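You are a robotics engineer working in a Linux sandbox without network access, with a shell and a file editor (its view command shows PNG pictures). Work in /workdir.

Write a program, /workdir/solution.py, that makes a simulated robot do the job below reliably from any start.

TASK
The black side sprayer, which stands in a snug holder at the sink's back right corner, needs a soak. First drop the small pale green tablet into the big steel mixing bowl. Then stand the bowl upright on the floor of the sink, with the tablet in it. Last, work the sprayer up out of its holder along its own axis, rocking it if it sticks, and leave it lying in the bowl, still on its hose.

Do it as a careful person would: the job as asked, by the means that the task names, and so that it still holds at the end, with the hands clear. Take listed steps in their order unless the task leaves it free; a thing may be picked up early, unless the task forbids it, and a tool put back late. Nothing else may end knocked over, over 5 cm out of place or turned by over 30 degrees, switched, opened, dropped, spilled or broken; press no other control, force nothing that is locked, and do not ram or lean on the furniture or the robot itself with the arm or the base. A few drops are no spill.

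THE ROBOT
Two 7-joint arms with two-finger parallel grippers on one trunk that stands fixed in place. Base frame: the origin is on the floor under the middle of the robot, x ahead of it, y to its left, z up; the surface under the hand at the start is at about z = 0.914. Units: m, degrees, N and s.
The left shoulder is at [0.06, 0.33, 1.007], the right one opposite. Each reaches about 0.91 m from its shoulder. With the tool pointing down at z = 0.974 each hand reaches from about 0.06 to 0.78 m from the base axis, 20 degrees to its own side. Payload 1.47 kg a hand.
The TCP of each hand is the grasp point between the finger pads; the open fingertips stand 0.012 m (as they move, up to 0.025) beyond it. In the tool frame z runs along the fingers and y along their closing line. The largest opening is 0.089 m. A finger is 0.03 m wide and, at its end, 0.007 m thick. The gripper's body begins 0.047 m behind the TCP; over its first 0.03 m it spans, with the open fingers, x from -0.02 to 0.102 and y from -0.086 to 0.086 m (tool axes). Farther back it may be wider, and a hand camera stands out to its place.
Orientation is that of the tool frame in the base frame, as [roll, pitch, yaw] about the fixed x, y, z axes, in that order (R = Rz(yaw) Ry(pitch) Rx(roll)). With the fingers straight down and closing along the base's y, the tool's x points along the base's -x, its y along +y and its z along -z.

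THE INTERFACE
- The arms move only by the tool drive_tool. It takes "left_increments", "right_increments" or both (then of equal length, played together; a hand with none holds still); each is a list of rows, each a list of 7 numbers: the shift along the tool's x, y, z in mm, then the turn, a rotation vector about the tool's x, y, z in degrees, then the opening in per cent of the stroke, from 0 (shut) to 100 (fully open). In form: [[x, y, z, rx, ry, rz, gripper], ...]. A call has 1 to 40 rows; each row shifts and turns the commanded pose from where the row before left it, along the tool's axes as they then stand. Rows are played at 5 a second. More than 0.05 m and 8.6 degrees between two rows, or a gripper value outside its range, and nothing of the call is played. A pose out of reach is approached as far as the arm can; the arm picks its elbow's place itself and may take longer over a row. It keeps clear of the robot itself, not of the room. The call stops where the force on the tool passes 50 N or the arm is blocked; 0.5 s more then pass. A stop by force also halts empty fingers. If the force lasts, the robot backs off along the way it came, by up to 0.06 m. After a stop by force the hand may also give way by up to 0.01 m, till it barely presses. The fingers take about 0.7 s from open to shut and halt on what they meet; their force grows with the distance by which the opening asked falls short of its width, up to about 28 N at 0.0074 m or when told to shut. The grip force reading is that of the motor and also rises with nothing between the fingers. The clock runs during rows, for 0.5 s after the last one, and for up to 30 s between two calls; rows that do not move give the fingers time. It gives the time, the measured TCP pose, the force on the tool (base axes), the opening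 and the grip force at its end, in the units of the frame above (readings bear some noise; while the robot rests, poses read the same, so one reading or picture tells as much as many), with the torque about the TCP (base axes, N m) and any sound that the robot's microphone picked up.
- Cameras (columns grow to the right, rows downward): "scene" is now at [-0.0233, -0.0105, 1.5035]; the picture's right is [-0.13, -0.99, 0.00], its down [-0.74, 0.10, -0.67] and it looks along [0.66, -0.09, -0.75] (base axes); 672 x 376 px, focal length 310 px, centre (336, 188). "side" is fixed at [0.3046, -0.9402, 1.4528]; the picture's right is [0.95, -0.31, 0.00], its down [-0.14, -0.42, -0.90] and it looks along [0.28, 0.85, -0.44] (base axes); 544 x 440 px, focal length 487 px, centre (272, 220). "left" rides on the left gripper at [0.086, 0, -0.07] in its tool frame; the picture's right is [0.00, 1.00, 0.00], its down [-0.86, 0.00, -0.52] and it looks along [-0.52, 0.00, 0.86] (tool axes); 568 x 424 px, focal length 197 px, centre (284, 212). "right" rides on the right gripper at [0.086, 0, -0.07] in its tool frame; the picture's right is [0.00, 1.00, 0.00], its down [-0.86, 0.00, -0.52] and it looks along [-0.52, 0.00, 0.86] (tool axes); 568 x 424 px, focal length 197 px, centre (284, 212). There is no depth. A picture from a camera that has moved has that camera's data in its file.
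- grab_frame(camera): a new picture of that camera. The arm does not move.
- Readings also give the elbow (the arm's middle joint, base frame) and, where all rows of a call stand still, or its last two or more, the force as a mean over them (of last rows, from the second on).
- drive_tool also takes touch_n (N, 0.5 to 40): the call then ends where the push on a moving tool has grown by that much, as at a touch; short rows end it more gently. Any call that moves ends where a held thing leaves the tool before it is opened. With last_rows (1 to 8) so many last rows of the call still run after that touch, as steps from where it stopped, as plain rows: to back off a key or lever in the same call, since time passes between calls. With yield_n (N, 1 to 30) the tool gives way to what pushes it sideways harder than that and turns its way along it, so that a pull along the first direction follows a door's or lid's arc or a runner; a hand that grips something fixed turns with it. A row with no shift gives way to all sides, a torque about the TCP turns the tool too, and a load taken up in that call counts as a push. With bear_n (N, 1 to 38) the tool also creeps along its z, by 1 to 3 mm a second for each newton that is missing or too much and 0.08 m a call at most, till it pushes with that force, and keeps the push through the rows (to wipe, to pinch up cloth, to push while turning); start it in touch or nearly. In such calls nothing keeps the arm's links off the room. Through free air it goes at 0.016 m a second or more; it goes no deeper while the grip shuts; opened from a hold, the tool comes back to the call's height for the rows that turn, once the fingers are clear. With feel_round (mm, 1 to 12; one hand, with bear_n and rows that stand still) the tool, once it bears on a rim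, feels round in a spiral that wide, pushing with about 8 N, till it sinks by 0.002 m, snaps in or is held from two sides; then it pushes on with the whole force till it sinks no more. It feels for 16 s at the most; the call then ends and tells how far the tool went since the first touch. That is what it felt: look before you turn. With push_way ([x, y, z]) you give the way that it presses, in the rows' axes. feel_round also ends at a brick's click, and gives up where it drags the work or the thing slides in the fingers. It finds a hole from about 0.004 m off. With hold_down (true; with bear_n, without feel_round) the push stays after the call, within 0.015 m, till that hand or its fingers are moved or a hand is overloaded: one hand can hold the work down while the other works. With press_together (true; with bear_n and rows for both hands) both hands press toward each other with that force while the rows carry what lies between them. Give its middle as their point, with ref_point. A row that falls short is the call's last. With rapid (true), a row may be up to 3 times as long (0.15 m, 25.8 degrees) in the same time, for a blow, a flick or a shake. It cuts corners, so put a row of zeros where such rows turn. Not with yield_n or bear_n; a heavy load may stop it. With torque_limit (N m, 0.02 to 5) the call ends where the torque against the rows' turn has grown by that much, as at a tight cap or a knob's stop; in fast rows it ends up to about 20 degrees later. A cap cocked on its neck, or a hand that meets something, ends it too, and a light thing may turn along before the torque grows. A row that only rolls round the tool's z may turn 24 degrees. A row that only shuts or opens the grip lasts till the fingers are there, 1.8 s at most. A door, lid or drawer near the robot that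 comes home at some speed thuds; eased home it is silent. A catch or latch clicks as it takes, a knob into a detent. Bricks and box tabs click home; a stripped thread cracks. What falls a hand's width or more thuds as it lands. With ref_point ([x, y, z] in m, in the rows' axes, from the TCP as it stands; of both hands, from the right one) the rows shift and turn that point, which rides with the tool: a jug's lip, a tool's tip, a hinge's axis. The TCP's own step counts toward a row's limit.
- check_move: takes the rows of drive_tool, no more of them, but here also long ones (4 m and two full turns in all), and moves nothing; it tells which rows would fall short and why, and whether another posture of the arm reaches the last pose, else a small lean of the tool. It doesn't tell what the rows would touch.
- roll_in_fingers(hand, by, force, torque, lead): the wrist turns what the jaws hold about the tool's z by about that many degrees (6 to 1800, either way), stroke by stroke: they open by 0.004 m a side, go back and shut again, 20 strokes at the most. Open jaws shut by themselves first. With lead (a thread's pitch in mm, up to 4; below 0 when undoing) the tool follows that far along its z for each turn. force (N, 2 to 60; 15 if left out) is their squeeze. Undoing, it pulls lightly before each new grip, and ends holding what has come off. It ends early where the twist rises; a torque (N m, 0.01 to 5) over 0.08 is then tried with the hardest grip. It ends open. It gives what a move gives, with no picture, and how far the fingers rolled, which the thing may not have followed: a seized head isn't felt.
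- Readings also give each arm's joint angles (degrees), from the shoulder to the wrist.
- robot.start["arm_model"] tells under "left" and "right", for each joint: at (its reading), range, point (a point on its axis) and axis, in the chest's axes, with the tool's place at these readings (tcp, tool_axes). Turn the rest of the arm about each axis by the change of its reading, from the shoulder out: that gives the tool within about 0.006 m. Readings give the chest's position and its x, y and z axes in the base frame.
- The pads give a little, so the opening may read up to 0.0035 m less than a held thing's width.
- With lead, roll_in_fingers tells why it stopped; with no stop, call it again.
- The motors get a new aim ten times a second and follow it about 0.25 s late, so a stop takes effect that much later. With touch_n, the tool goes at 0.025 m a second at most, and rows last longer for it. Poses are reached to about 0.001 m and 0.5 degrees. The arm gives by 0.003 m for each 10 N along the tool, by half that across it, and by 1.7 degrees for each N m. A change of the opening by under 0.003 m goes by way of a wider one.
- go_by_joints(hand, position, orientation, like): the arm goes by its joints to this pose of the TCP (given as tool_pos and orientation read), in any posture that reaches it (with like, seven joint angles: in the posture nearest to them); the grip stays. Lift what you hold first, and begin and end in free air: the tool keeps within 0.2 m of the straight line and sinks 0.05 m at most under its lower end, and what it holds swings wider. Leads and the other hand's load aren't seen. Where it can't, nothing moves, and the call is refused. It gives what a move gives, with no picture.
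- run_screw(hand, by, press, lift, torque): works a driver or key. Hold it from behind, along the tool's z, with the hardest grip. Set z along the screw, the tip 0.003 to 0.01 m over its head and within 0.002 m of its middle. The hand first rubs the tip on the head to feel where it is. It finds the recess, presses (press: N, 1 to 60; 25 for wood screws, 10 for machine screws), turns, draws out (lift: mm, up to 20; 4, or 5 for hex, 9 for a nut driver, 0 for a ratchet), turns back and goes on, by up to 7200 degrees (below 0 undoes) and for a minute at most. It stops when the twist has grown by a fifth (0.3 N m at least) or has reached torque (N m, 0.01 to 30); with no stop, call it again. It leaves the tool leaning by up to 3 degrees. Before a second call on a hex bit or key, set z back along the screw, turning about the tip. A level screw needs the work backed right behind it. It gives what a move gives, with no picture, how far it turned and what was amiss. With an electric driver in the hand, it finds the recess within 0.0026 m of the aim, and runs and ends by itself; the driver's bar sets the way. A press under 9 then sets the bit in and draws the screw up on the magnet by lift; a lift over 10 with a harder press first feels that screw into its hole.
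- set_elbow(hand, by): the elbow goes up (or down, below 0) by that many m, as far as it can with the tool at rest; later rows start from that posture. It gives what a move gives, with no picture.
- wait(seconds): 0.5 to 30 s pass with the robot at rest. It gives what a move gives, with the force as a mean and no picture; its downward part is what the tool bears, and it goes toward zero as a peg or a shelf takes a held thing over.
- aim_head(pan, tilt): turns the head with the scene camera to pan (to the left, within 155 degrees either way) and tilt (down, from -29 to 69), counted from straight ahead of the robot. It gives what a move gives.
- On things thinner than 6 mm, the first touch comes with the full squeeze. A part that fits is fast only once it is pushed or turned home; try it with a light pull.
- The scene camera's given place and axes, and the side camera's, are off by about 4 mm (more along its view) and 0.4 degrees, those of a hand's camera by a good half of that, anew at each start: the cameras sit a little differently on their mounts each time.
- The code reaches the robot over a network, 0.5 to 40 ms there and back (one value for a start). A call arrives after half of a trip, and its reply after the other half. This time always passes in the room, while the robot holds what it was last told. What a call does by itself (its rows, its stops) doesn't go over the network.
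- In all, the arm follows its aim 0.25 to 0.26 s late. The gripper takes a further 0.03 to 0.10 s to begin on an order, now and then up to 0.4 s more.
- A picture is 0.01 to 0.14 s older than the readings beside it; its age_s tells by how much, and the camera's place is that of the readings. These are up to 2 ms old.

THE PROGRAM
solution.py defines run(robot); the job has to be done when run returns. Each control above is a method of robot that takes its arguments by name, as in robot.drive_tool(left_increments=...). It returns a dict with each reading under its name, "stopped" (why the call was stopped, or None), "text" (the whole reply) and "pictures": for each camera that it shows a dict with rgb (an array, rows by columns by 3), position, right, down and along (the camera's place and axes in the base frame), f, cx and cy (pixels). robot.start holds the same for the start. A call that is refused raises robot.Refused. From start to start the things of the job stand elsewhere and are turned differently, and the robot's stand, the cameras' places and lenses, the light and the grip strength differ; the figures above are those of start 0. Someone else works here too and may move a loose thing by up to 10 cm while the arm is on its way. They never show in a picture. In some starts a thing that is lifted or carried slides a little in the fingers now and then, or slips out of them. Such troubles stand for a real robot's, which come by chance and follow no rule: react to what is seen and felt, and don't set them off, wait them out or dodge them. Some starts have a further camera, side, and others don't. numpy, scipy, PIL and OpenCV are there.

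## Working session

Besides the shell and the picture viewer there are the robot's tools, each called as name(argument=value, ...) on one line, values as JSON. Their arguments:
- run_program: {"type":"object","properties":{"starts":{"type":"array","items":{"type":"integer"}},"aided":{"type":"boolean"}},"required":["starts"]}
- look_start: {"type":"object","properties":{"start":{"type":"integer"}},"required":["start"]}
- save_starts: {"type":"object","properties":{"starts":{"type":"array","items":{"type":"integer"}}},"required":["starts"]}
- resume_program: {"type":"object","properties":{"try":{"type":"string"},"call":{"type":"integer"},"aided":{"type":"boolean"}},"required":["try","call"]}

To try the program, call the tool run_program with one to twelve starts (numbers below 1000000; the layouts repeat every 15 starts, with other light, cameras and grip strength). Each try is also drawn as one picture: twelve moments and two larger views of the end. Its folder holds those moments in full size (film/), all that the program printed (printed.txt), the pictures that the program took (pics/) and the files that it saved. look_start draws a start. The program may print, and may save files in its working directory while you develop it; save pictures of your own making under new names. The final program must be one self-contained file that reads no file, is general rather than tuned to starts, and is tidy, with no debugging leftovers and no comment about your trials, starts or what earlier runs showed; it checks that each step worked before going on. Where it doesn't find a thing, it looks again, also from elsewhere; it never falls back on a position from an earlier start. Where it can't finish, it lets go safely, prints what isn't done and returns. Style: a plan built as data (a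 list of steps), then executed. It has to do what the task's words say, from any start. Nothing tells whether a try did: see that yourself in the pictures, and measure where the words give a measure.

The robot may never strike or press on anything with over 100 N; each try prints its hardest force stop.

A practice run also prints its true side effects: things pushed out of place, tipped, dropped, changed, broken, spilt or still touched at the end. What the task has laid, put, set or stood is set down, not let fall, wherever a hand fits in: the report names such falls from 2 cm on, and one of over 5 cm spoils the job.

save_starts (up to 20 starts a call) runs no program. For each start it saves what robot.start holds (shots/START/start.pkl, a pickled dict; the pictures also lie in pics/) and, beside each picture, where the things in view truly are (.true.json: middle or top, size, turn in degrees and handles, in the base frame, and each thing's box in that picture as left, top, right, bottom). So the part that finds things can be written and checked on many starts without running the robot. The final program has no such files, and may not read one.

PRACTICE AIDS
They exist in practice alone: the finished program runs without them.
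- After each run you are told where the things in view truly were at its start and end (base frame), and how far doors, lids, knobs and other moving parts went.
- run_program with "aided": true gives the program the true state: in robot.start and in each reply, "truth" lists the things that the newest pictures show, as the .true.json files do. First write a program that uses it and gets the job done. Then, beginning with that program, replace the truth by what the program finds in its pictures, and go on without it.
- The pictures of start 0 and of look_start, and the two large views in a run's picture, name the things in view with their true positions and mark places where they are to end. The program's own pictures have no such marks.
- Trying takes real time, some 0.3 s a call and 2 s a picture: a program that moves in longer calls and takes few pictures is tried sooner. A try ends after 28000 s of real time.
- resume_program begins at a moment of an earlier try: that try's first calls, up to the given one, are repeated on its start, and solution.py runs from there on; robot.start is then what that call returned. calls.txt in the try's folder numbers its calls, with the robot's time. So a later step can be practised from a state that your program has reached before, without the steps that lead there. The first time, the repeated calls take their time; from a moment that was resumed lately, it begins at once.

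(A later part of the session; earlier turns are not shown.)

```bash
cd /workdir && sed -n 330,700p solution.py
```

```text
def outline_contrast(picture, feet, band):
    """How much darker than beside it the picture is in the outline of a sprayer standing at each foot."""
    heights = np.linspace(SPRAYER_PROFILE[0, 0], SPRAYER_PROFILE[-1, 0], 33)
    radii = np.interp(heights, *SPRAYER_PROFILE.T)
    toward = (feet - picture.position) * [1, 1, 0]
    toward = (toward / np.linalg.norm(toward, axis=1, keepdims=True))[:, None]
    aside = np.cross(toward, UP)
    arc = np.radians(np.linspace(-60, 60, 9))[:, None]
    outward = np.concatenate([aside + 0 * radii[:, None], -aside + 0 * radii[:, None],
                              aside * np.sin(arc) - toward * np.cos(arc)], axis=1)
    radii = np.r_[radii, radii, np.full(len(arc), radii[0])][:, None]
    axis = feet[:, None] + np.r_[heights, heights, np.zeros(len(arc))][:, None] * UP
    grey = picture.shade.mean(axis=2)
    inner, outer = (picture.sample(grey, axis + outward * (radii + step))[0] for step in (-band, band))
    return np.clip(outer - inner, -0.7, 0.7).mean(axis=1)


def find_standing_sprayer(picture, near, reach):
    """Fit the outline of the sprayer in its holder. Gives its foot and the outline's contrast."""
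    foot = at_height(near, COUNTER_Z)
    for half, cell, band in ((reach, 0.003, 0.006), (0.012, 0.0007, 0.002)):
        feet = level_grid(foot, half, half, cell).reshape(-1, 3)
        score = outline_contrast(picture, feet, band)
        foot = feet[score >= score.max() - 0.01].mean(axis=0)
    return foot, float(outline_contrast(picture, foot[None], 0.005)[0])


def crossing(sight_lines):
    """The point nearest to all lines, each given by two of its points."""
    across = [np.eye(3) - np.outer(unit(b - a), unit(b - a)) for a, b in sight_lines]
    return np.linalg.lstsq(sum(across), sum(matrix @ a for matrix, (a, _) in zip(across, sight_lines)), rcond=None)[0]


def sprayer_lies_in(picture, bowl):
    """Whether a picture from above shows a black body as big as the sprayer well within the bowl's lip."""
    cell = 0.002
    grid = level_grid(bowl + UP * BOWL_HEIGHT / 2, 0.1, 0.1, cell)
    black, seen = picture.sample(picture.black.astype(np.float32), grid)
    body = grid[(black > 0.5) & seen & (np.linalg.norm((grid - bowl)[..., :2], axis=2) < 0.1)]
    return len(body) * cell ** 2 > 0.0011 and apart(body.mean(axis=0), bowl) < 0.065


# ---------------------------------------------------------------- moving

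class Setback(Exception):
    """Something did not go as meant, so the step has to start over."""


class Arm:
    """One arm with its gripper and its camera."""

    def __init__(self, robot, name):
        self.robot, self.name = robot, name
        self.side = 1.0 if name == "left" else -1.0
        self.reply = robot.start
        self.shoulder = robot.start["chest position"] + np.dot([0.06, 0.33 * self.side, 0], robot.start["chest axes"])
        self.sink = None
        self.opening = 100.0
        self.load = None
        self.resting_pose = None
        self.tucked_toward = None

    def reading(self, key):
        return np.array(self.reply[f"{self.name}_{key}"], float)

    @property
    def pose(self):
        turn = Rotation.from_euler("xyz", self.reading("orientation"), degrees=True)
        return Pose(self.reading("tool_pos"), turn.as_matrix())

    def look(self):
        return Picture(self.robot.grab_frame(camera=self.name)["pictures"][self.name], from_hand=True)

    def looks(self):
        """A picture from here and, if more are asked for, from a little nearer to the robot and aside."""
        yield self.look()
        here = self.pose
        for side in (140, -140):
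            self.move(here.shifted(0.08 * level(self.heading_to(here.position) + side) + UP * 0.04))
            yield self.look()

    def heading_to(self, point):
        return heading_of(point - self.shoulder)

    def can_take(self, pose, stretch=0.632):
        """Whether the wrist is then within the arm's reach and clear of the wall cabinets."""
        wrist = pose.back(0.247).position
        along = (wrist - self.shoulder) @ pose.axes[:, 2]
        across = np.linalg.norm(wrist - self.shoulder - along * pose.axes[:, 2])
        return (0.17 < np.hypot(along, across - 0.076) < stretch
                and (self.sink is None or self.sink.distance_to(CABINETS, wrist) > 0.08))

    def leant(self, pose):
        """A pose with the fingers down, leant outward as little as the arm needs to take it."""
        if pose.axes[2, 2] > -0.5:
            return pose
        about = level(self.heading_to(pose.position) - 90)
        leanings = (pose.turned(about, angle, pose.position) for angle in range(0, 60, 2))
        return next(filter(self.can_take, leanings), pose)

    def nearly_takes(self, pose):
        leant = self.leant(pose)
        return self.can_take(leant) and leant.angle_to(pose) < 9

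    def way_through(self, poses):
        """Straight lines from the present pose through the given ones, in short pieces that the arm can take."""
        way = [self.pose]
        for goal in map(self.leant, poses):
            start = way[-1]
            pieces = int(np.linalg.norm(goal.position - start.position) / 0.03) + 1
            way += [self.leant(start.toward(goal, piece / pieces)) for piece in range(1, pieces + 1)]
        return way

    def rows(self, poses, step, turn):
        """Rows from the present pose through the given ones; fast ones ease in and out."""
        poses = self.way_through(poses)
        points = np.array([pose.position for pose in poses])
        turns = Rotation.from_matrix([pose.axes for pose in poses])
        lengths = np.maximum(np.linalg.norm(np.diff(points, axis=0), axis=1) / step,
                             np.degrees((turns[:-1].inv() * turns[1:]).magnitude()) / turn)
        marks = np.r_[0, np.cumsum(lengths + 1e-6)]
        ramp = 3 if step > 0.008 else 1
        index = np.arange(np.ceil(marks[-1]) + ramp - 1) + 1
        shares = np.minimum(ramp, np.minimum(index, index[::-1]))
        times = np.minimum(np.r_[0, np.cumsum(shares)] / shares.sum(), 1) * marks[-1]
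        points = np.stack([np.interp(times, marks, column) for column in points.T], axis=1)
        turns = Slerp(marks, turns)(times)
        into_tool = turns[:-1].inv()
        return np.c_[into_tool.apply(np.diff(points, axis=0)) * 1000,
                     (into_tool * turns[1:]).as_rotvec(degrees=True), np.full(len(shares), self.opening)].tolist()

    def still_rows(self, count):
        return [[0.0] * 6 + [self.opening]] * count

    def drive(self, rows, **options):
        """Play the rows. Gives the reason if they were stopped, and notices a lost load."""
        for first in range(0, len(rows), 40):
            self.reply = self.robot.drive_tool(**{f"{self.name}_increments": rows[first:first + 40]}, **options)
            if self.load and self.reading("width") < 0.003:
                lost, self.load = self.load, None
                raise Setback(f"the {lost} slipped out of the fingers")
            if self.reply["stopped"]:
                break
        return self.reply["stopped"]

    def move(self, *poses, step=0.04, turn=7.0):
        """Go through free air; if something is in the way, back off a little."""
        self.tucked_toward = None
        start = self.pose
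        stopped = self.drive(self.rows(poses, step, turn) + self.still_rows(1))
        if np.linalg.norm(self.pose.position - poses[-1].position) > (0.008 if stopped else 0.02):
            if stopped:
                gone = np.linalg.norm(self.pose.position - start.position)
                self.feel(self.pose.toward(start, 0.04 / max(gone, 0.04)), 10.0)
            raise Setback(f"the {self.name} hand did not arrive ({stopped or 'out of reach'})")

    def feel(self, pose, force, step=0.005):
        """Go slowly till the push grows by this force. Tells whether the way ended early."""
        self.tucked_toward = None
        return bool(self.drive(self.rows([pose], step, 3.0), touch_n=force))

    def rest(self, count=4):
        """Hold still for some rows. Gives the mean force on the tool."""
        self.drive(self.still_rows(count))
        return self.reading("contact_force")

    def swing(self, pose, like):
        """Go by the joints to the pose, in the posture nearest to the given one."""
        self.tucked_toward = None
        self.reply = self.robot.go_by_joints(
            hand=self.name, position=pose.position.tolist(), like=[float(angle) for angle in like],
            orientation=Rotation.from_matrix(pose.axes).as_euler("xyz", degrees=True).tolist())
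        if np.linalg.norm(self.pose.position - pose.position) > 0.02:
            raise Setback(f"the {self.name} arm did not arrive ({self.reply['stopped']})")

    def tuck(self, heading):
        """Draw the hand in, high over the counter, with the arm turned to this heading."""
        first = [self.heading_to(self.pose.position)] if self.tucked_toward is None else []
        for toward in (*first, heading):
            if toward != self.tucked_toward:
                position = at_height(self.shoulder + 0.29 * level(toward), COUNTER_Z + 0.335)
                self.swing(Pose(position, tool_axes(toward, 0, 180)), [-self.side * toward, -24, 0, 92, 0, 112, 0])
                self.tucked_toward = toward

    def park(self):
        self.tuck(self.side * 49.0)

    def grip(self, thing, thinnest, thickest):
        self.opening = 0.0
        self.rest(2)
        if not thinnest < self.reading("width") < thickest:
            raise Setback(f"the fingers missed the {thing}")
        self.load, self.resting_pose = thing, self.pose

    def open(self, opening):
        self.opening, self.load = float(opening), None
        self.rest(2)

    def raise_elbow(self, lean):
        """Raise it if the shoulder is bent the way the upper arm will then lean (1 ahead, -1 back).

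        With the shoulder bent the other way, its first joint would run into its end.
        """
        if self.reading("joint angles")[1] * lean > 0:
            self.reply = self.robot.set_elbow(hand=self.name, by=0.15)


# ---------------------------------------------------------------- what is known of the room

HEAD_VIEWS = [(0, 45), (-30, 45), (25, 45), (-10, 58), (45, 45)]


class Job:
    """The robot, and where the things were last seen."""

    def __init__(self, robot):
        self.robot = robot
        self.left, self.right = self.arms = Arm(robot, "left"), Arm(robot, "right")
        self.arm = self.right
        self.sink = self.bowl = self.tablet = self.holder = None
        self.bowl_inspected = self.tablet_handled = self.tablet_in_bowl = self.sprayer_in_bowl = False
        self.not_tablets = []

    def choose_arm(self, arm):
        """Work with this arm, and get the other one out of its way."""
        if arm is not self.arm:
            self.arm.park()
        self.arm = arm
        return arm

    def nearer_arm(self, *points):
        return min(self.arms, key=lambda arm: max(apart(point, arm.shoulder) for point in points))

    def high_over(self, point):
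        """The point at the travelling height, or in front of it where the spout is in the way."""
        x, y = self.sink.local(point)
        return self.sink.point(min(x, -0.09) if abs(y) < 0.22 else x, y, TRAVEL_Z)

    def view_of(self, point):
        """A pose from which the working hand looks down on the point."""
        position = self.high_over(point)
        lean = min(200 * apart(position, point), 15)
        return Pose(position, tool_axes(self.arm.heading_to(position), lean, 180))

    def hand_is_low(self):
        """Whether the working hand is too low for the arm to be swung by its joints."""
        position = self.arm.pose.position
        return position[2] < (COUNTER_Z + 0.09 if self.sink.holds(position, 0.06) else TRAVEL_Z - 0.01)

    def back_out(self):
        """Draw the working hand back along its fingers, then up to the travelling height."""
        arm = self.arm
        if self.hand_is_low():
            clear = arm.pose.back(0.06).back_to(SINK_Z + BOWL_HEIGHT + 0.04)
            high = Pose(self.high_over(clear.position), clear.axes)
            arm.move(clear, high, step=0.025)

    def head_pictures(self):
        for arm in self.arms:
            arm.park()
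        for pan, tilt in HEAD_VIEWS:
            self.robot.aim_head(pan=pan, tilt=tilt)
            yield Picture(self.robot.grab_frame(camera="scene")["pictures"]["scene"])

    def hand_pictures(self):
        for x, y in ((-0.1, -0.85), (-0.1, -0.55), (0.1, -0.6), (0.08, -0.85), (-0.08, -0.2), (-0.08, 0.2)):
            point = self.sink.point(x, y, COUNTER_Z)
            arm = self.choose_arm(self.left if self.sink.holds(point) else self.right)
            arm.tuck(arm.heading_to(point))
            arm.move(self.view_of(point))
            yield arm.look()

    def search(self, thing, spot):
        """Look from one place after the other till spot finds the thing."""
        if not any(map(spot, self.head_pictures())) and not any(map(spot, self.hand_pictures())):
            raise Setback(f"the {thing} is nowhere to be seen")

    def spot_bowl(self, picture, near=None, reach=0.16):
        """Look for the bowl near a point, or else all over the counter and the sink."""
        def may_stand_at(points):
            if points[0, 0, 2] < COUNTER_Z:
                return self.sink.holds(points, BOWL_LIP - 0.025)
            return self.sink.borders(points)

        regions = [(near, reach)] if near is not None else [(self.sink.point(0, -0.75, COUNTER_Z), 0.5),
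                                                            (self.sink.point(0, 0, SINK_Z), 0.32)]
        place, score = max((find_bowl(picture, *region, may_stand_at) for region in regions), key=lambda fit: fit[1])
        as_expected = near is not None and apart(place, near) < 0.025
        found = score > (0.25 if as_expected else 0.46)
        if found:
            self.bowl = place
        return found

    def spot_tablet(self, picture, near=None):
        """Look for the tablet in the bowl, on the counter and in the sink. Once handled, it may be upside down."""
        def is_likely(tablet):
            distance = 0.1 if near is None else np.linalg.norm(tablet.place - near)
            return (distance < 0.16 and tablet.misfit < (1.4 if distance < 0.008 else 0.8)
                    and all(apart(tablet.place, place) > 0.03 for place in self.not_tablets))

        floors = [(self.bowl + UP * BOWL_FLOOR, 0.08, lambda place: True),
                  (self.sink.point(0, -0.75, COUNTER_Z), 0.55, self.sink.borders),
                  (self.sink.point(0, 0, SINK_Z), 0.45, self.sink.holds)]
        finders = [find_green_tablets, find_white_tablets] if self.tablet_handled else [find_green_tablets]
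        for middle, reach, covers in floors:
            found = [tablet for find in finders for tablet in find(picture, middle, reach)
                     if covers(tablet.place) and is_likely(tablet)]
            if found:
                self.tablet = min(found, key=lambda tablet: tablet.misfit)
                self.tablet_in_bowl = middle is floors[0][0]
                return True
        return False

    def clearance(self, pose):
        """The gripper's least distance from the furniture and the bowl."""
        balls = pose.position + GRIPPER[:, :3] @ pose.axes.T
        (x, y), z = self.sink.local(balls), balls[:, 2]
        to_wall = np.min([x - SINK_FRONT, SINK_BACK - 0.02 - x, y - SINK_RIGHT, SINK_LEFT - y], axis=0)
        gaps = [np.hypot(np.maximum(to_wall, 0), np.maximum(z - COUNTER_Z, 0)), z - SINK_Z, COUNTER_BACK - x]
        gaps.append(self.sink.distance_to(FIXTURES, balls))
        from_bowl = np.linalg.norm((balls - self.bowl)[:, :2], axis=1)
        gaps += [np.hypot(from_bowl - radius, z - self.bowl[2] - height) for height, radius in BOWL_PROFILE]
        return float(np.min(np.array(gaps) - GRIPPER[:, 3]))

    def best_grasp(self, choices):
        """Of (cost, pose) pairs, the cheapest pose that the arm reaches with a free way in."""
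        arm, rated = self.arm, []
        for cost, pose in choices:
            twist = abs(wrap(heading_of(pose.axes[:, 0]) - arm.heading_to(pose.position)))
            lifted = pose.shifted(LIFT)
            if twist < 150 and arm.nearly_takes(pose) and arm.nearly_takes(lifted):
                gap = min(self.clearance(pose.back_to(z)) for z in np.linspace(pose.position[2], TRAVEL_Z, 8))
                if gap > 0:
                    strain = pose.angle_to(arm.pose) / 150 + lifted.angle_to(arm.leant(lifted)) / 4
                    rated.append((cost + 100 * max(0.0, 0.035 - gap) + strain, pose))
        if not rated:
            raise Setback("there is no room for the hand")
        return min(rated, key=lambda choice: choice[0])[1]

    def close_in(self, thing, grasp_now, spot, stops, slack):
        """Bring the open hand to a grasp, looking again at each stop; rise and aim anew if the thing has moved."""
        arm = self.arm
        for _ in range(5):
            grasp = grasp_now()
            arm.move(grasp.back_to(TRAVEL_Z))
            if not spot(arm.look()):
                return False
            aimed, grasp = grasp, grasp_now()
            if apart(aimed.position, grasp.position) > 0.03 or aimed.angle_to(grasp) > 25:
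                continue
            for stop in stops:
                if arm.feel(grasp.back(stop), 4.0) or not spot(arm.look()):
                    break
                aimed, grasp = grasp, grasp_now()
                if apart(aimed.position, grasp.position) > slack:
                    break
            else:
                arm.feel(grasp, 4.0)
                if np.linalg.norm(arm.pose.position - grasp.position) < 0.006:
                    return True
            arm.move(arm.pose.back_to(TRAVEL_Z), step=0.02)
        raise Setback(f"the hand could not get round the {thing}")


# ---------------------------------------------------------------- looking round

def locate_sink(job):
    if job.sink is None:
        fits = map(find_sink, job.head_pictures())
        job.sink = job.left.sink = job.right.sink = next((sink for sink, score in fits if score > 0.27), None)
```

```bash
cd /workdir && sed -n 700,1040p solution.py
```

```text
        job.sink = job.left.sink = job.right.sink = next((sink for sink, score in fits if score > 0.27), None)
    if job.sink is None:
        raise Setback("the sink is nowhere to be seen")


def locate_bowl(job):
    job.search("bowl", job.spot_bowl)


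def hover_over_bowl(job):
    """Bring the working hand over the bowl as it now stands. Gives a picture from there."""
    arm = job.arm
    if arm.tucked_toward is not None:
        arm.tuck(arm.heading_to(job.bowl))
    for _ in range(4):
        aimed = job.bowl
        arm.move(job.view_of(aimed), step=0.03)
        for picture in arm.looks():
            if job.spot_bowl(picture, aimed):
                break
        else:
            break
        if apart(job.bowl, aimed) < 0.04:
            return picture
    raise Setback("the bowl is not where it was seen")


def inspect_bowl(job):
    """See that the bowl stands upright, and what is in it."""
    job.choose_arm(job.left if job.bowl[2] == SINK_Z else job.right)
    picture = hover_over_bowl(job)
    job.sprayer_in_bowl = sprayer_lies_in(picture, job.bowl)
    if not job.sprayer_in_bowl:
        job.tablet_in_bowl = False
        any(job.spot_tablet(view) and job.tablet_in_bowl for view in chain([picture], job.arm.looks()))
    job.bowl_inspected = True


def park_hands(job):
    for arm in job.arms:
        arm.park()


def hands_are_clear(job):
    return all(arm.load is None and arm.tucked_toward is not None for arm in job.arms)


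# ---------------------------------------------------------------- the tablet

def tablet_grasps(tablet):
    """Grasps with the fingertips just over the floor; those square to the tablet and upright cost least."""
    for turn in range(0, 360, 30):
        for lean in (0, 8, 16, 24, 32, 40, -8, -16, -24):
            axes = tool_axes(tablet.yaw + turn, lean, 180)
            height = 0.003 + 0.024 * abs(axes[2, 2]) + 0.015 * abs(axes[2, 0])
            position = at_height(tablet.place - 0.018 * axes[:, 2], tablet.place[2] + height)
            yield abs(lean) / 30 + (1.5 if turn % 90 else 0.0), Pose(position, axes)


def pick_up_tablet(job):
    if job.arm.load:
        return
    job.search("tablet", job.spot_tablet)
    if job.tablet_in_bowl:
        return
    arm = job.choose_arm(job.nearer_arm(job.tablet.place, job.bowl))
    arm.tuck(arm.heading_to(job.tablet.place))
    arm.opening = 65.0
    if not job.close_in("tablet", lambda: job.best_grasp(tablet_grasps(job.tablet)),
                        lambda picture: job.spot_tablet(picture, job.tablet.place), stops=(0.09, 0.03), slack=0.012):
        job.not_tablets.append(job.tablet.place)
        raise Setback("the tablet is not where it seemed to be")
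    job.tablet_handled = True
    arm.grip("tablet", 0.010, 0.045)
    arm.move(arm.pose.back_to(TRAVEL_Z), step=0.025)


def put_tablet_in_bowl(job):
    """Set it down beside the middle of the bowl's floor, which the sprayer's head will need."""
    arm = job.arm
    if not arm.load:
        return
    hover_over_bowl(job)
    heading = arm.heading_to(job.bowl)
    floor = Pose(job.bowl + UP * BOWL_FLOOR + level(heading) * 0.024, tool_axes(heading, 20, 180)).back(0.029)
    arm.move(floor.shifted(UP * (BOWL_HEIGHT + 0.01)))
    if not arm.feel(floor.shifted(UP * 0.02), 3.0):
        arm.feel(floor.shifted(-UP * 0.005), 3.0, step=0.003)
    if arm.pose.position[2] > floor.position[2] + 0.018:
        raise Setback("the hand touched something before the bowl's floor")
    arm.move(arm.pose.shifted(UP * 0.003))
    arm.open(55)
    arm.move(floor.shifted(UP * (BOWL_HEIGHT + 0.01)), step=0.025)


# ---------------------------------------------------------------- the bowl

def rim_grasp(arm, bowl, heading):
    """The fingers astride the wall, on the side from which the heading points to the bowl's middle."""
    position = bowl - level(heading) * (BOWL_LIP - 0.007) + UP * (BOWL_HEIGHT - 0.024)
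    return Pose(position, tool_axes(heading, BOWL_WALL_LEAN, 90 * arm.side))


def bowl_hangs_well(arm):
    """Whether the lip is deep between the pads and the bowl's weight twists the hand."""
    return arm.reading("width") > 0.011 and arm.side * arm.reading("torque") @ arm.pose.axes[:, 0] > 0.2


def lift_bowl(job, arm):
    if arm.load:
        return
    job.choose_arm(arm).tuck(arm.heading_to(job.bowl))
    arm.opening = 65.0

    def grasp_now():
        return job.best_grasp((abs(turn) / 40, rim_grasp(arm, job.bowl, arm.heading_to(job.bowl) + turn))
                              for turn in range(-120, 121, 15))

    if not job.close_in("bowl's rim", grasp_now,
                        lambda picture: job.spot_bowl(picture, job.bowl), stops=(0.06,), slack=0.022):
        raise Setback("the bowl is not where it was seen")
    arm.grip("bowl", 0.004, 0.03)
    arm.move(arm.pose.shifted(LIFT), step=0.01)


def carry_bowl(job, way, heading):
    """Carry the bowl just over these places and stand it on the last, or sooner if the hold fails."""
    arm = job.arm
    while way and bowl_hangs_well(arm):
        place, *way = way
        arm.move(rim_grasp(arm, place + LIFT, heading), step=0.02, turn=4.0)
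        job.bowl = at_height(place, SINK_Z if job.sink.holds(place) else COUNTER_Z)
        arm.resting_pose = rim_grasp(arm, job.bowl, heading)
    if not arm.feel(arm.resting_pose.shifted(-UP * 0.02), 3.0 if bowl_hangs_well(arm) else 5.0, step=0.003):
        raise Setback("the bowl found no floor")
    arm.open(55)
    job.back_out()
    if way:
        raise Setback("the bowl did not hang well in the fingers")


def hand_bowl_over(job):
    """If the bowl is too far along the counter for the left hand, the right one stands it next to the sink."""
    left, right = job.arms
    grasp = rim_grasp(left, job.bowl + LIFT, left.heading_to(job.bowl))
    too_far = job.bowl[2] == COUNTER_Z and not left.can_take(grasp)
    if right.load or (too_far and not left.load):
        spot = job.sink.point(-0.07, SINK_RIGHT - 0.16, COUNTER_Z)
        lift_bowl(job, right)
        carry_bowl(job, [spot], right.heading_to(spot))


def stand_bowl_in_sink(job):
    """The spot is off the drain, and far enough from the holder for the hose to come in flat."""
    lift_bowl(job, job.left)
    way = [(SINK_RIGHT - 0.08, COUNTER_Z), (SINK_RIGHT + 0.18, COUNTER_Z), (SINK_RIGHT + 0.22, SINK_Z), (0.04, SINK_Z)]
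    way = [job.sink.point(-0.025, y, z) for y, z in way]
    carry_bowl(job, way if job.bowl[2] > SINK_Z else way[-1:], job.sink.yaw - 55)


def bowl_stands_in_sink(job):
    """Whether it stands on the sink's floor where the sprayer can be laid into it."""
    if job.bowl is None or job.bowl[2] != SINK_Z or job.left.load == "bowl":
        return False
    x, y = job.sink.local(job.bowl)
    return x < 0.02 and -0.02 < y < 0.11


# ---------------------------------------------------------------- the sprayer

GRIP_LEAN = 75.0


def spot_standing_sprayer(job, picture, near, reach):
    foot, contrast = find_standing_sprayer(picture, near, reach)
    if contrast > 0.45:
        job.holder = foot
    return contrast > 0.45


def handle_grasp(job):
    """The fingertips round the handle, well off the trigger, with the camera hanging over the sink."""
    return Pose(at_height(job.holder - level(job.sink.yaw) * 0.004, HANDLE_Z), tool_axes(job.sink.yaw, GRIP_LEAN))


def grip_sprayer(job):
    arm = job.choose_arm(job.left)
    if arm.load:
        return
    corner = job.sink.point(SINK_BACK, SINK_RIGHT + 0.05, COUNTER_Z)
    if not any(spot_standing_sprayer(job, picture, corner, 0.09) for picture in job.head_pictures()):
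        raise Setback("the sprayer is not seen in its holder")
    heading = arm.heading_to(job.holder)
    arm.tuck(heading)
    grasp = handle_grasp(job)
    arm.swing(grasp.back(0.14).shifted(UP * 0.06), [-heading - 25, 20, 30, 105, -150, 25, -45])
    arm.open(75)
    sight_lines = []
    for view in (grasp.back(0.10).shifted(grasp.axes[:, 1] * 0.09), grasp.back(0.06)):
        arm.move(view)
        picture = arm.look()
        if not spot_standing_sprayer(job, picture, job.holder, 0.04):
            raise Setback("the hand does not see the sprayer")
        sight_lines.append((at_height(picture.position, COUNTER_Z), job.holder))
    job.holder = crossing(sight_lines)
    grasp = handle_grasp(job)
    arm.move(grasp.back(0.055))
    arm.feel(grasp, 5.0)
    if np.linalg.norm(arm.pose.position - grasp.position) > 0.007:
        raise Setback("the hand did not get round the sprayer")
    arm.grip("sprayer", 0.028, 0.042)


def work_sprayer_out(job):
    """Draw it up along its axis in short pulls, giving way to side forces and rocking it where it sticks."""
    arm = job.arm
    upright = arm.pose.axes
    for _ in range(24):
        if arm.pose.position[2] > HANDLE_Z + 0.05:
            return
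        side_force = arm.rest() * [1, 1, 0]
        eased = Pose(arm.pose.position + side_force * 0.0002, upright)
        if np.linalg.norm(side_force) > 4.0:
            arm.move(eased)
        elif arm.feel(eased.shifted(UP * 0.02), 12.0, step=0.003):
            stuck, mouth = arm.pose, job.holder + UP * 0.03
            arm.move(*(stuck.turned(level(heading), 3.0, mouth) for heading in (0, 180, 90, 270)), stuck,
                     step=0.002, turn=1.5)
    arm.open(75)
    raise Setback("the sprayer stays stuck in its holder")


def carry_sprayer_over_bowl(job):
    """Draw hose by lifting, then tip the sprayer over in an arc, so that the hose always pulls along it."""
    arm, sink = job.arm, job.sink
    if arm.pose.axes[2, 2] > -0.5:
        heading = heading_of(arm.pose.axes[:, 2])
        arm.move(Pose(job.holder + UP * 0.44 - level(heading) * 0.10, tool_axes(heading, 88)),
                 Pose(sink.point(0.0, -0.22, COUNTER_Z + 0.38), tool_axes(heading, 75, -35)), step=0.02, turn=5.0)
        arm.move(Pose(sink.point(-0.08, -0.14, COUNTER_Z + 0.20), tool_axes(sink.yaw, 35, -95)), step=0.02, turn=5.0)
        arm.raise_elbow(lean=-1)
    arm.move(laying_pose(job).shifted(UP * 0.17), step=0.02, turn=5.0)
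    arm.raise_elbow(lean=1)
    arm.resting_pose = laying_pose(job)


def laying_pose(job):
    """The sprayer across the bowl's middle, head first and on its side, with the hose toward the holder."""
    along = heading_of(job.bowl - job.holder)
    pose = Pose(job.bowl + UP * 0.08 + level(along) * 0.02, tool_axes(along, -30))
    return pose.turned(pose.axes[:, 0], -22, pose.position)


def lay_sprayer_in_bowl(job):
    """Lower it till the bowl bears it: a tug of the hose also ends a move, but the next one goes on."""
    arm = job.arm
    for height in (0.17, 0.11):
        arm.move(laying_pose(job).shifted(UP * height), step=0.012, turn=5.0)
        if not job.spot_bowl(arm.look(), job.bowl):
            raise Setback("the bowl is not where it was seen")
    lying = laying_pose(job)
    arm.move(lying.shifted(UP * 0.10), step=0.012)
    for _ in range(8):
        before = arm.pose.position[2]
        arm.feel(lying.shifted(-UP * 0.03), 4.0, step=0.003)
        if before - 0.004 < arm.pose.position[2] < lying.position[2] + 0.015:
            break
    if arm.pose.position[2] > lying.position[2] + 0.025:
        raise Setback("the sprayer touched something before the bowl's floor")
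    arm.open(70)
    job.back_out()


# ---------------------------------------------------------------- the plan

Step = namedtuple("Step", "goal actions is_done attempts", defaults=[5])

PLAN = [
    Step("find the sink and the bowl",
         [locate_sink, locate_bowl, inspect_bowl],
         lambda job: job.bowl_inspected, attempts=15),
    Step("drop the tablet into the bowl",
         [pick_up_tablet, put_tablet_in_bowl, inspect_bowl],
         lambda job: job.tablet_in_bowl),
    Step("stand the bowl in the sink",
         [hand_bowl_over, stand_bowl_in_sink, inspect_bowl],
         bowl_stands_in_sink),
    Step("lay the sprayer in the bowl",
         [grip_sprayer, work_sprayer_out, carry_sprayer_over_bowl, lay_sprayer_in_bowl, inspect_bowl],
         lambda job: job.sprayer_in_bowl),
    Step("take the hands clear",
         [park_hands],
         hands_are_clear),
]


def attempt(job, actions):
    """Carry out the actions. After a setback with empty hands, the room has to be looked at afresh."""
    try:
        for action in actions:
            action(job)
    except (Setback, job.robot.Refused) as trouble:
        print(f"Setback: {trouble}")
        job.bowl_inspected &= job.arm.load is not None


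def free_hand(job):
    """Get an empty hand out of wherever a setback has left it."""
    if not job.arm.load and job.sink is not None and job.hand_is_low():
        job.arm.open(65)
        job.back_out()


def set_load_down(job):
    arm = job.arm
    if arm.load:
        arm.move(arm.resting_pose.back_to(arm.pose.position[2]), step=0.02, turn=4.0)
        arm.feel(arm.resting_pose, 6.0, step=0.004)
        arm.open(65)


def open_steps(job):
    return [step for step in PLAN if not step.is_done(job)]


def run(robot):
    job = Job(robot)
    attempts = Counter()
    while open_steps(job):
        step = open_steps(job)[0]
        if attempts[step.goal] == step.attempts:
            for actions in ([set_load_down], [free_hand, park_hands]):
                attempt(job, actions)
            print("Not done, or not seen to be done: " + "; ".join(step.goal for step in open_steps(job)))
            return
        attempts[step.goal] += 1
        print(f"Step: {step.goal}")
        attempt(job, [free_hand, *step.actions])
    print("The sprayer lies in the bowl in the sink, with the tablet.")
```

run_program(starts=[110,111,112,113,114,115,116,117,118,119,120,121])

```text
start 110: the program ran to its end; ended at 188 s after 102 calls; force stops 0; side effects: none; picture: runs/043_start110/film.png
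truly, at the start (base frame, m): dishwasher tablet middle [0.477, -0.645, 0.921], turned 20.0 degrees; steel mixing bowl middle [0.62, -0.125, 0.976], turned -178.0 degrees; sink top [0.64, 0.4, 0.695], turned -90.0 degrees; side sprayer middle [0.917, 0.089, 0.999], turned -90.0 degrees
truly, at the end (base frame, m): dishwasher tablet middle [0.647, 0.444, 0.706], turned 94.0 degrees; steel mixing bowl middle [0.617, 0.444, 0.757], turned 167.0 degrees; sink top [0.64, 0.4, 0.695], turned -90.0 degrees; side sprayer middle [0.627, 0.412, 0.757], turned 61.0 degrees
truly, parts that move: sprayer trigger slides from 0 (shut) to 5 (open) mm: -0 at the start, -0 to -0 on the way, -0 at the end; dishwasher start button slides from 0 (shut) to 3 (open) mm: -0 at the start, -0 to -0 on the way, -0 at the end; cloth drawer slides from 0 (shut) to 380 (open) mm: 0 at the start, 0 to 0 on the way, 0 at the end; tap lever turns from 0 (shut) to 56 (open) degrees: 0 at the start, 0 to 0 on the way, 0 at the end; tap temperature dial turns from 0 (shut) to 75 (open) degrees: 0 at the start, 0 to 0 on the way, 0 at the end; right sink door turns from 0 (shut) to 120 (open) degrees: 0 at the start, 0 to 0 on the way, 0 at the end; soap pump slides from 0 (shut) to 14 (open) mm: -0 at the start, -0 to -0 on the way, -0 at the end
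Step: find the sink and the bowl
Step: drop the tablet into the bowl
Step: stand the bowl in the sink
Step: lay the sprayer in the bowl
Step: take the hands clear
The sprayer lies in the bowl in the sink, with the tablet.

start 111: the program ran to its end; ended at 213 s after 116 calls; force stops 0; side effects: none; picture: runs/043_start111/film.png
truly, at the start (base frame, m): dishwasher tablet middle [0.415, -0.583, 0.921], turned -49.0 degrees; steel mixing bowl middle [0.722, -0.254, 0.976], turned -36.0 degrees; sink top [0.64, 0.45, 0.695], turned -90.0 degrees; side sprayer middle [0.917, 0.139, 0.999], turned -90.0 degrees
truly, at the end (base frame, m): dishwasher tablet middle [0.644, 0.489, 0.706], turned 16.0 degrees; steel mixing bowl middle [0.623, 0.484, 0.757], turned -27.0 degrees; sink top [0.64, 0.45, 0.695], turned -90.0 degrees; side sprayer middle [0.641, 0.452, 0.758], turned 59.0 degrees
truly, parts that move: sprayer trigger slides from 0 (shut) to 5 (open) mm: -0 at the start, -0 to -0 on the way, -0 at the end; dishwasher start button slides from 0 (shut) to 3 (open) mm: -0 at the start, -0 to -0 on the way, -0 at the end; cloth drawer slides from 0 (shut) to 380 (open) mm: 0 at the start, 0 to 0 on the way, 0 at the end; tap lever turns from 0 (shut) to 56 (open) degrees: 0 at the start, 0 to 0 on the way, 0 at the end; tap temperature dial turns from 0 (shut) to 75 (open) degrees: 0 at the start, 0 to 0 on the way, 0 at the end; right sink door turns from 0 (shut) to 120 (open) degrees: 0 at the start, 0 to 0 on the way, 0 at the end; soap pump slides from 0 (shut) to 14 (open) mm: -0 at the start, -0 to -0 on the way, -0 at the end
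Step: find the sink and the bowl
Step: drop the tablet into the bowl
Step: stand the bowl in the sink
Step: lay the sprayer in the bowl
Step: take the hands clear
The sprayer lies in the bowl in the sink, with the tablet.

start 112: the program ran to its end; ended at 189 s after 103 calls; force stops 0; side effects: none; picture: runs/043_start112/film.png
truly, at the start (base frame, m): dishwasher tablet middle [0.434, -0.382, 0.921], turned 168.0 degrees; steel mixing bowl middle [0.48, -0.19, 0.976], turned -170.0 degrees; sink top [0.64, 0.35, 0.695], turned -90.0 degrees; side sprayer middle [0.917, 0.039, 0.999], turned -90.0 degrees
truly, at the end (base frame, m): dishwasher tablet middle [0.649, 0.406, 0.706], turned -73.0 degrees; steel mixing bowl middle [0.615, 0.4, 0.757], turned -176.0 degrees; sink top [0.64, 0.35, 0.695], turned -90.0 degrees; side sprayer middle [0.628, 0.366, 0.758], turned 59.0 degrees
truly, parts that move: sprayer trigger slides from 0 (shut) to 5 (open) mm: -0 at the start, -0 to -0 on the way, -0 at the end; tap lever turns from 0 (shut) to 56 (open) degrees: 0 at the start, 0 to 0 on the way, 0 at the end; tap temperature dial turns from 0 (shut) to 75 (open) degrees: 0 at the start, 0 to 0 on the way, 0 at the end; right sink door turns from 0 (shut) to 120 (open) degrees: 0 at the start, 0 to 0 on the way, 0 at the end; soap pump slides from 0 (shut) to 14 (open) mm: -0 at the start, -0 to -0 on the way, -0 at the end
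Step: find the sink and the bowl
Step: drop the tablet into the bowl
Step: stand the bowl in the sink
Step: lay the sprayer in the bowl
Step: take the hands clear
The sprayer lies in the bowl in the sink, with the tablet.

start 113: the program ran to its end; ended at 180 s after 100 calls; force stops 0; side effects: none; picture: runs/043_start113/film.png
truly, at the start (base frame, m): dishwasher tablet middle [0.513, -0.635, 0.921], turned 174.0 degrees; steel mixing bowl middle [0.51, -0.141, 0.976], turned -4.0 degrees; sink top [0.59, 0.4, 0.695], turned -90.0 degrees; side sprayer middle [0.867, 0.089, 0.999], turned -90.0 degrees
truly, at the end (base frame, m): dishwasher tablet middle [0.594, 0.437, 0.706], turned -166.0 degrees; steel mixing bowl middle [0.565, 0.434, 0.757], turned -12.0 degrees; sink top [0.59, 0.4, 0.695], turned -90.0 degrees; side sprayer middle [0.572, 0.411, 0.755], turned 61.0 degrees
truly, parts that move: sprayer trigger slides from 0 (shut) to 5 (open) mm: -0 at the start, -0 to -0 on the way, -0 at the end; dishwasher power button slides from 0 (shut) to 3 (open) mm: -0 at the start, -0 to -0 on the way, -0 at the end; dishwasher start button slides from 0 (shut) to 3 (open) mm: -0 at the start, -0 to -0 on the way, -0 at the end; tap lever turns from 0 (shut) to 56 (open) degrees: 0 at the start, 0 to 0 on the way, 0 at the end; tap temperature dial turns from 0 (shut) to 75 (open) degrees: 0 at the start, 0 to 0 on the way, 0 at the end; right sink door turns from 0 (shut) to 120 (open) degrees: 0 at the start, 0 to 0 on the way, 0 at the end; soap pump slides from 0 (shut) to 14 (open) mm: -0 at the start, -0 to -0 on the way, -0 at the end
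Step: find the sink and the bowl
Step: drop the tablet into the bowl
Step: stand the bowl in the sink
Step: lay the sprayer in the bowl
Step: take the hands clear
The sprayer lies in the bowl in the sink, with the tablet.

start 114: the program ran to its end; ended at 214 s after 116 calls; force stops 0; side effects: none; picture: runs/043_start114/film.png
truly, at the start (base frame, m): dishwasher tablet middle [0.379, -0.392, 0.921], turned -157.0 degrees; steel mixing bowl middle [0.632, -0.31, 0.976], turned -13.0 degrees; sink top [0.59, 0.45, 0.695], turned -90.0 degrees; side sprayer middle [0.867, 0.139, 0.999], turned -90.0 degrees
truly, at the end (base frame, m): dishwasher tablet middle [0.587, 0.495, 0.706], turned -69.0 degrees; steel mixing bowl middle [0.568, 0.494, 0.757], turned 2.0 degrees; sink top [0.59, 0.45, 0.695], turned -90.0 degrees; side sprayer middle [0.58, 0.469, 0.757], turned 60.0 degrees; sponge middle [0.485, -0.74, 0.93]
truly, parts that move: sprayer trigger slides from 0 (shut) to 5 (open) mm: -0 at the start, -0 to -0 on the way, -0 at the end; tap lever turns from 0 (shut) to 56 (open) degrees: 0 at the start, 0 to 0 on the way, 0 at the end; tap temperature dial turns from 0 (shut) to 75 (open) degrees: 0 at the start, 0 to 0 on the way, 0 at the end; right sink door turns from 0 (shut) to 120 (open) degrees: 0 at the start, 0 to 0 on the way, 0 at the end; soap pump slides from 0 (shut) to 14 (open) mm: -0 at the start, -0 to -0 on the way, -0 at the end
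Step: find the sink and the bowl
Step: drop the tablet into the bowl
Step: stand the bowl in the sink
Step: lay the sprayer in the bowl
Step: take the hands clear
The sprayer lies in the bowl in the sink, with the tablet.

start 115: the program ran to its end; ended at 186 s after 101 calls; force stops 0; side effects: none; picture: runs/043_start115/film.png
truly, at the start (base frame, m): dishwasher tablet middle [0.676, -0.563, 0.921], turned -157.0 degrees; steel mixing bowl middle [0.514, -0.169, 0.976], turned 71.0 degrees; sink top [0.64, 0.4, 0.695], turned -90.0 degrees; side sprayer middle [0.917, 0.089, 0.999], turned -90.0 degrees; sponge middle [0.535, -0.79, 0.93]
truly, at the end (base frame, m): dishwasher tablet middle [0.634, 0.452, 0.706], turned -156.0 degrees; steel mixing bowl middle [0.611, 0.438, 0.757], turned 72.0 degrees; sink top [0.64, 0.4, 0.695], turned -90.0 degrees; side sprayer middle [0.624, 0.405, 0.757], turned 63.0 degrees
truly, parts that move: sprayer trigger slides from 0 (shut) to 5 (open) mm: -0 at the start, -0 to -0 on the way, -0 at the end; tap lever turns from 0 (shut) to 56 (open) degrees: 0 at the start, 0 to 0 on the way, 0 at the end; tap temperature dial turns from 0 (shut) to 75 (open) degrees: 0 at the start, 0 to 0 on the way, 0 at the end; right sink door turns from 0 (shut) to 120 (open) degrees: 0 at the start, 0 to 0 on the way, 0 at the end; soap pump slides from 0 (shut) to 14 (open) mm: -0 at the start, -0 to -0 on the way, -0 at the end
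Step: find the sink and the bowl
Step: drop the tablet into the bowl
Step: stand the bowl in the sink
Step: lay the sprayer in the bowl
Step: take the hands clear
The sprayer lies in the bowl in the sink, with the tablet.

start 116: the program ran to its end; ended at 208 s after 113 calls; force stops 0; side effects: none; picture: runs/043_start116/film.png
truly, at the start (base frame, m): dishwasher tablet middle [0.604, -0.566, 0.921], turned 164.0 degrees; steel mixing bowl middle [0.752, -0.236, 0.976], turned -131.0 degrees; sink top [0.64, 0.4, 0.695], turned -90.0 degrees; side sprayer middle [0.917, 0.089, 0.999], turned -90.0 degrees; sponge middle [0.535, -0.79, 0.93]
truly, at the end (base frame, m): dishwasher tablet middle [0.637, 0.451, 0.706], turned -167.0 degrees; steel mixing bowl middle [0.618, 0.443, 0.757], turned -127.0 degrees; sink top [0.64, 0.4, 0.695], turned -90.0 degrees; side sprayer middle [0.629, 0.413, 0.757], turned 64.0 degrees
truly, parts that move: sprayer trigger slides from 0 (shut) to 5 (open) mm: -0 at the start, -0 to -0 on the way, -0 at the end; dishwasher start button slides from 0 (shut) to 3 (open) mm: -0 at the start, -0 to -0 on the way, -0 at the end; tap lever turns from 0 (shut) to 56 (open) degrees: 0 at the start, 0 to 0 on the way, 0 at the end; tap temperature dial turns from 0 (shut) to 75 (open) degrees: 0 at the start, 0 to 0 on the way, 0 at the end; right sink door turns from 0 (shut) to 120 (open) degrees: 0 at the start, 0 to 0 on the way, 0 at the end; soap pump slides from 0 (shut) to 14 (open) mm: -0 at the start, -0 to -0 on the way, -0 at the end
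Step: find the sink and the bowl
Step: drop the tablet into the bowl
Step: stand the bowl in the sink
Step: lay the sprayer in the bowl
Step: take the hands clear
The sprayer lies in the bowl in the sink, with the tablet.

start 117: the program ran to its end; ended at 212 s after 116 calls; force stops 0; side effects: none; picture: runs/043_start117/film.png
truly, at the start (base frame, m): dishwasher tablet middle [0.394, -0.583, 0.921], turned 158.0 degrees; steel mixing bowl middle [0.624, -0.272, 0.976], turned 7.0 degrees; sink top [0.64, 0.35, 0.695], turned -90.0 degrees; side sprayer middle [0.917, 0.039, 0.999], turned -90.0 degrees
truly, at the end (base frame, m): dishwasher tablet middle [0.62, 0.403, 0.706], turned -175.0 degrees; steel mixing bowl middle [0.596, 0.399, 0.757], turned 9.0 degrees; sink top [0.64, 0.35, 0.695], turned -90.0 degrees; side sprayer middle [0.609, 0.371, 0.757], turned 63.0 degrees
truly, parts that move: sprayer trigger slides from 0 (shut) to 5 (open) mm: -0 at the start, -0 to -0 on the way, -0 at the end; tap lever turns from 0 (shut) to 56 (open) degrees: 0 at the start, 0 to 0 on the way, 0 at the end; tap temperature dial turns from 0 (shut) to 75 (open) degrees: 0 at the start, 0 to 0 on the way, 0 at the end; right sink door turns from 0 (shut) to 120 (open) degrees: 0 at the start, 0 to 0 on the way, 0 at the end; soap pump slides from 0 (shut) to 14 (open) mm: -0 at the start, -0 to -0 on the way, -0 at the end
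Step: find the sink and the bowl
Step: drop the tablet into the bowl
Step: stand the bowl in the sink
Step: lay the sprayer in the bowl
Step: take the hands clear
The sprayer lies in the bowl in the sink, with the tablet.

start 118: the program ran to its end; ended at 186 s after 102 calls; force stops 0; side effects: none; picture: runs/043_start118/film.png
truly, at the start (base frame, m): dishwasher tablet middle [0.377, -0.365, 0.921], turned -137.0 degrees; steel mixing bowl middle [0.596, -0.212, 0.976], turned 79.0 degrees; sink top [0.49, 0.35, 0.695], turned -90.0 degrees; side sprayer middle [0.767, 0.039, 0.999], turned -90.0 degrees
truly, at the end (base frame, m): dishwasher tablet middle [0.491, 0.404, 0.706], turned -88.0 degrees; steel mixing bowl middle [0.463, 0.402, 0.757], turned 69.0 degrees; sink top [0.49, 0.35, 0.695], turned -90.0 degrees; side sprayer middle [0.47, 0.381, 0.755], turned 59.0 degrees
truly, parts that move: sprayer trigger slides from 0 (shut) to 5 (open) mm: -0 at the start, -0 to -0 on the way, -0 at the end; tap lever turns from 0 (shut) to 56 (open) degrees: 0 at the start, 0 to 0 on the way, 0 at the end; tap temperature dial turns from 0 (shut) to 75 (open) degrees: 0 at the start, 0 to 0 on the way, 0 at the end; right sink door turns from 0 (shut) to 120 (open) degrees: 0 at the start, 0 to 0 on the way, 0 at the end; soap pump slides from 0 (shut) to 14 (open) mm: -0 at the start, -0 to -0 on the way, -0 at the end
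Step: find the sink and the bowl
Step: drop the tablet into the bowl
Step: stand the bowl in the sink
Step: lay the sprayer in the bowl
Step: take the hands clear
The sprayer lies in the bowl in the sink, with the tablet.

start 119: the program ran to its end; ended at 186 s after 104 calls; force stops 0; side effects: none; picture: runs/043_start119/film.png
truly, at the start (base frame, m): dishwasher tablet middle [0.473, -0.449, 0.921], turned 94.0 degrees; steel mixing bowl middle [0.547, -0.177, 0.976], turned 127.0 degrees; sink top [0.59, 0.4, 0.695], turned -90.0 degrees; side sprayer middle [0.867, 0.089, 0.999], turned -90.0 degrees
truly, at the end (base frame, m): dishwasher tablet middle [0.587, 0.455, 0.711], turned 69.0 degrees; steel mixing bowl middle [0.558, 0.436, 0.757], turned 116.0 degrees; sink top [0.59, 0.4, 0.695], turned -90.0 degrees; side sprayer middle [0.575, 0.411, 0.757], turned 64.0 degrees
truly, parts that move: sprayer trigger slides from 0 (shut) to 5 (open) mm: -0 at the start, -0 to -0 on the way, -0 at the end; dishwasher power button slides from 0 (shut) to 3 (open) mm: -0 at the start, -0 to -0 on the way, -0 at the end; tap lever turns from 0 (shut) to 56 (open) degrees: 0 at the start, 0 to 0 on the way, 0 at the end; tap temperature dial turns from 0 (shut) to 75 (open) degrees: 0 at the start, 0 to 0 on the way, 0 at the end; right sink door turns from 0 (shut) to 120 (open) degrees: 0 at the start, 0 to 0 on the way, 0 at the end; soap pump slides from 0 (shut) to 14 (open) mm: -0 at the start, -0 to -0 on the way, -0 at the end
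Step: find the sink and the bowl
Step: drop the tablet into the bowl
Setback: the tablet slipped out of the fingers
Step: find the sink and the bowl
Step: stand the bowl in the sink
Step: lay the sprayer in the bowl
Step: take the hands clear
The sprayer lies in the bowl in the sink, with the tablet.

start 120: the program ran to its end; ended at 219 s after 120 calls; force stops 0; side effects: none; picture: runs/043_start120/film.png
truly, at the start (base frame, m): dishwasher tablet middle [0.602, -0.494, 0.921], turned -158.0 degrees; steel mixing bowl middle [0.554, -0.243, 0.976], turned -42.0 degrees; sink top [0.64, 0.45, 0.695], turned -90.0 degrees; side sprayer middle [0.917, 0.139, 0.999], turned -90.0 degrees
truly, at the end (base frame, m): dishwasher tablet middle [0.645, 0.468, 0.706], turned 170.0 degrees; steel mixing bowl middle [0.619, 0.482, 0.757], turned -64.0 degrees; sink top [0.64, 0.45, 0.695], turned -90.0 degrees; side sprayer middle [0.628, 0.462, 0.755], turned 62.0 degrees
truly, parts that move: dishwasher start button slides from 0 (shut) to 3 (open) mm: -0 at the start, -0 to -0 on the way, -0 at the end; sprayer trigger slides from 0 (shut) to 5 (open) mm: -0 at the start, -0 to -0 on the way, -0 at the end; tap lever turns from 0 (shut) to 56 (open) degrees: 0 at the start, 0 to 0 on the way, 0 at the end; tap temperature dial turns from 0 (shut) to 75 (open) degrees: 0 at the start, 0 to 0 on the way, 0 at the end; right sink door turns from 0 (shut) to 120 (open) degrees: 0 at the start, 0 to 0 on the way, 0 at the end; soap pump slides from 0 (shut) to 14 (open) mm: -0 at the start, -0 to -0 on the way, -0 at the end
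Step: find the sink and the bowl
Step: drop the tablet into the bowl
Step: stand the bowl in the sink
Setback: the bowl did not hang well in the fingers
Step: find the sink and the bowl
Step: stand the bowl in the sink
Step: lay the sprayer in the bowl
Step: take the hands clear
The sprayer lies in the bowl in the sink, with the tablet.

start 121: the program ran to its end; ended at 186 s after 103 calls; force stops 0; side effects: none; picture: runs/043_start121/film.png
truly, at the start (base frame, m): dishwasher tablet middle [0.369, -0.507, 0.921], turned 42.0 degrees; steel mixing bowl middle [0.555, -0.159, 0.976], turned -42.0 degrees; sink top [0.49, 0.45, 0.695], turned -90.0 degrees; side sprayer middle [0.767, 0.139, 0.999], turned -90.0 degrees; sprayer trigger middle [0.731, 0.131, 1.032], slid to -0.0 (shut 0.0, open 0.005)
truly, at the end (base frame, m): dishwasher tablet middle [0.498, 0.495, 0.706], turned 101.0 degrees; steel mixing bowl middle [0.475, 0.487, 0.757], turned -48.0 degrees; sink top [0.49, 0.45, 0.695], turned -90.0 degrees; side sprayer middle [0.493, 0.457, 0.758], turned 60.0 degrees; sponge middle [0.385, -0.74, 0.93]
truly, parts that move: sprayer trigger slides from 0 (shut) to 5 (open) mm: -0 at the start, -0 to -0 on the way, -0 at the end; tap lever turns from 0 (shut) to 56 (open) degrees: 0 at the start, 0 to 0 on the way, 0 at the end; tap temperature dial turns from 0 (shut) to 75 (open) degrees: 0 at the start, 0 to 0 on the way, 0 at the end; right sink door turns from 0 (shut) to 120 (open) degrees: 0 at the start, 0 to 0 on the way, 0 at the end; soap pump slides from 0 (shut) to 14 (open) mm: -0 at the start, -0 to -0 on the way, -0 at the end
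Step: find the sink and the bowl
Step: drop the tablet into the bowl
Step: stand the bowl in the sink
Step: lay the sprayer in the bowl
Step: take the hands clear
The sprayer lies in the bowl in the sink, with the tablet.
```

```bash
cd /workdir && cmp solution.py <(cat src/[a-g]_*.py) && echo final-build; ls runs/043_start119 runs/043_start119/pics runs/043_start119/film; cut -c1-170 runs/043_start119/calls.txt | sed -n 1,45p; cat runs/043_start119/printed.txt | tail -12
```

```text
final-build
runs/043_start119:
calls.txt
film
film.png
pics
printed.txt
solution.py

runs/043_start119/film:
00_0s.png
01_13s.png
02_20s.png
03_37s.png
04_56s.png
05_73s.png
06_86s.png
07_107s.png
08_120s.png
09_145s.png
10_163s.png
11_186s.png

runs/043_start119/pics:
000_left.json
000_left.png
000_right.json
000_right.png
000_scene.json
000_scene.png
000_side.json
000_side.png
008_scene.json
008_scene.png
010_scene.json
010_scene.png
014_right.json
014_right.png
015_right.json
015_right.png
017_right.json
017_right.png
019_right.json
019_right.png
024_scene.json
024_scene.png
027_right.json
027_right.png
030_right.json
030_right.png
032_right.json
032_right.png
039_right.json
039_right.png
047_scene.json
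047_scene.png
051_right.json
051_right.png
057_left.json
057_left.png
060_left.json
060_left.png
076_left.json
076_left.png
081_scene.json
081_scene.png
087_left.json
087_left.png
089_left.json
089_left.png
109_left.json
109_left.png
111_left.json
111_left.png
126_left.json
126_left.png
1 3.5 s go_by_joints
2 6.0 s go_by_joints
3 9.4 s go_by_joints
4 11.7 s go_by_joints
5 12.8 s aim_head
6 12.8 s grab_frame
7 14.9 s aim_head
8 14.9 s grab_frame
9 17.2 s go_by_joints
10 20.1 s drive_tool
11 20.2 s grab_frame
12 20.4 s grab_frame
13 22.2 s drive_tool
14 22.2 s grab_frame
15 24.0 s drive_tool
16 24.1 s grab_frame
17 26.1 s go_by_joints
18 27.9 s go_by_joints
19 28.9 s aim_head
20 28.9 s grab_frame
21 31.1 s go_by_joints
22 33.3 s drive_tool
23 33.3 s grab_frame
24 37.4 s drive_tool
25 37.4 s grab_frame
26 40.5 s drive_tool
27 40.5 s grab_frame
28 42.4 s drive_tool
29 43.7 s drive_tool
30 46.2 s drive_tool
31 49.4 s drive_tool
32 49.4 s grab_frame
33 52.1 s drive_tool
34 53.6 s drive_tool
35 55.6 s drive_tool
36 57.3 s go_by_joints
37 59.3 s go_by_joints
38 60.3 s aim_head
39 60.4 s grab_frame
40 63.4 s go_by_joints
41 66.3 s drive_tool
42 66.3 s grab_frame
43 68.7 s go_by_joints
44 70.7 s go_by_joints
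45 73.2 s go_by_joints
Step: find the sink and the bowl
Step: drop the tablet into the bowl
Setback: the tablet slipped out of the fingers
Step: find the sink and the bowl
Step: stand the bowl in the sink
Step: lay the sprayer in the bowl
Step: take the hands clear
The sprayer lies in the bowl in the sink, with the tablet.
```

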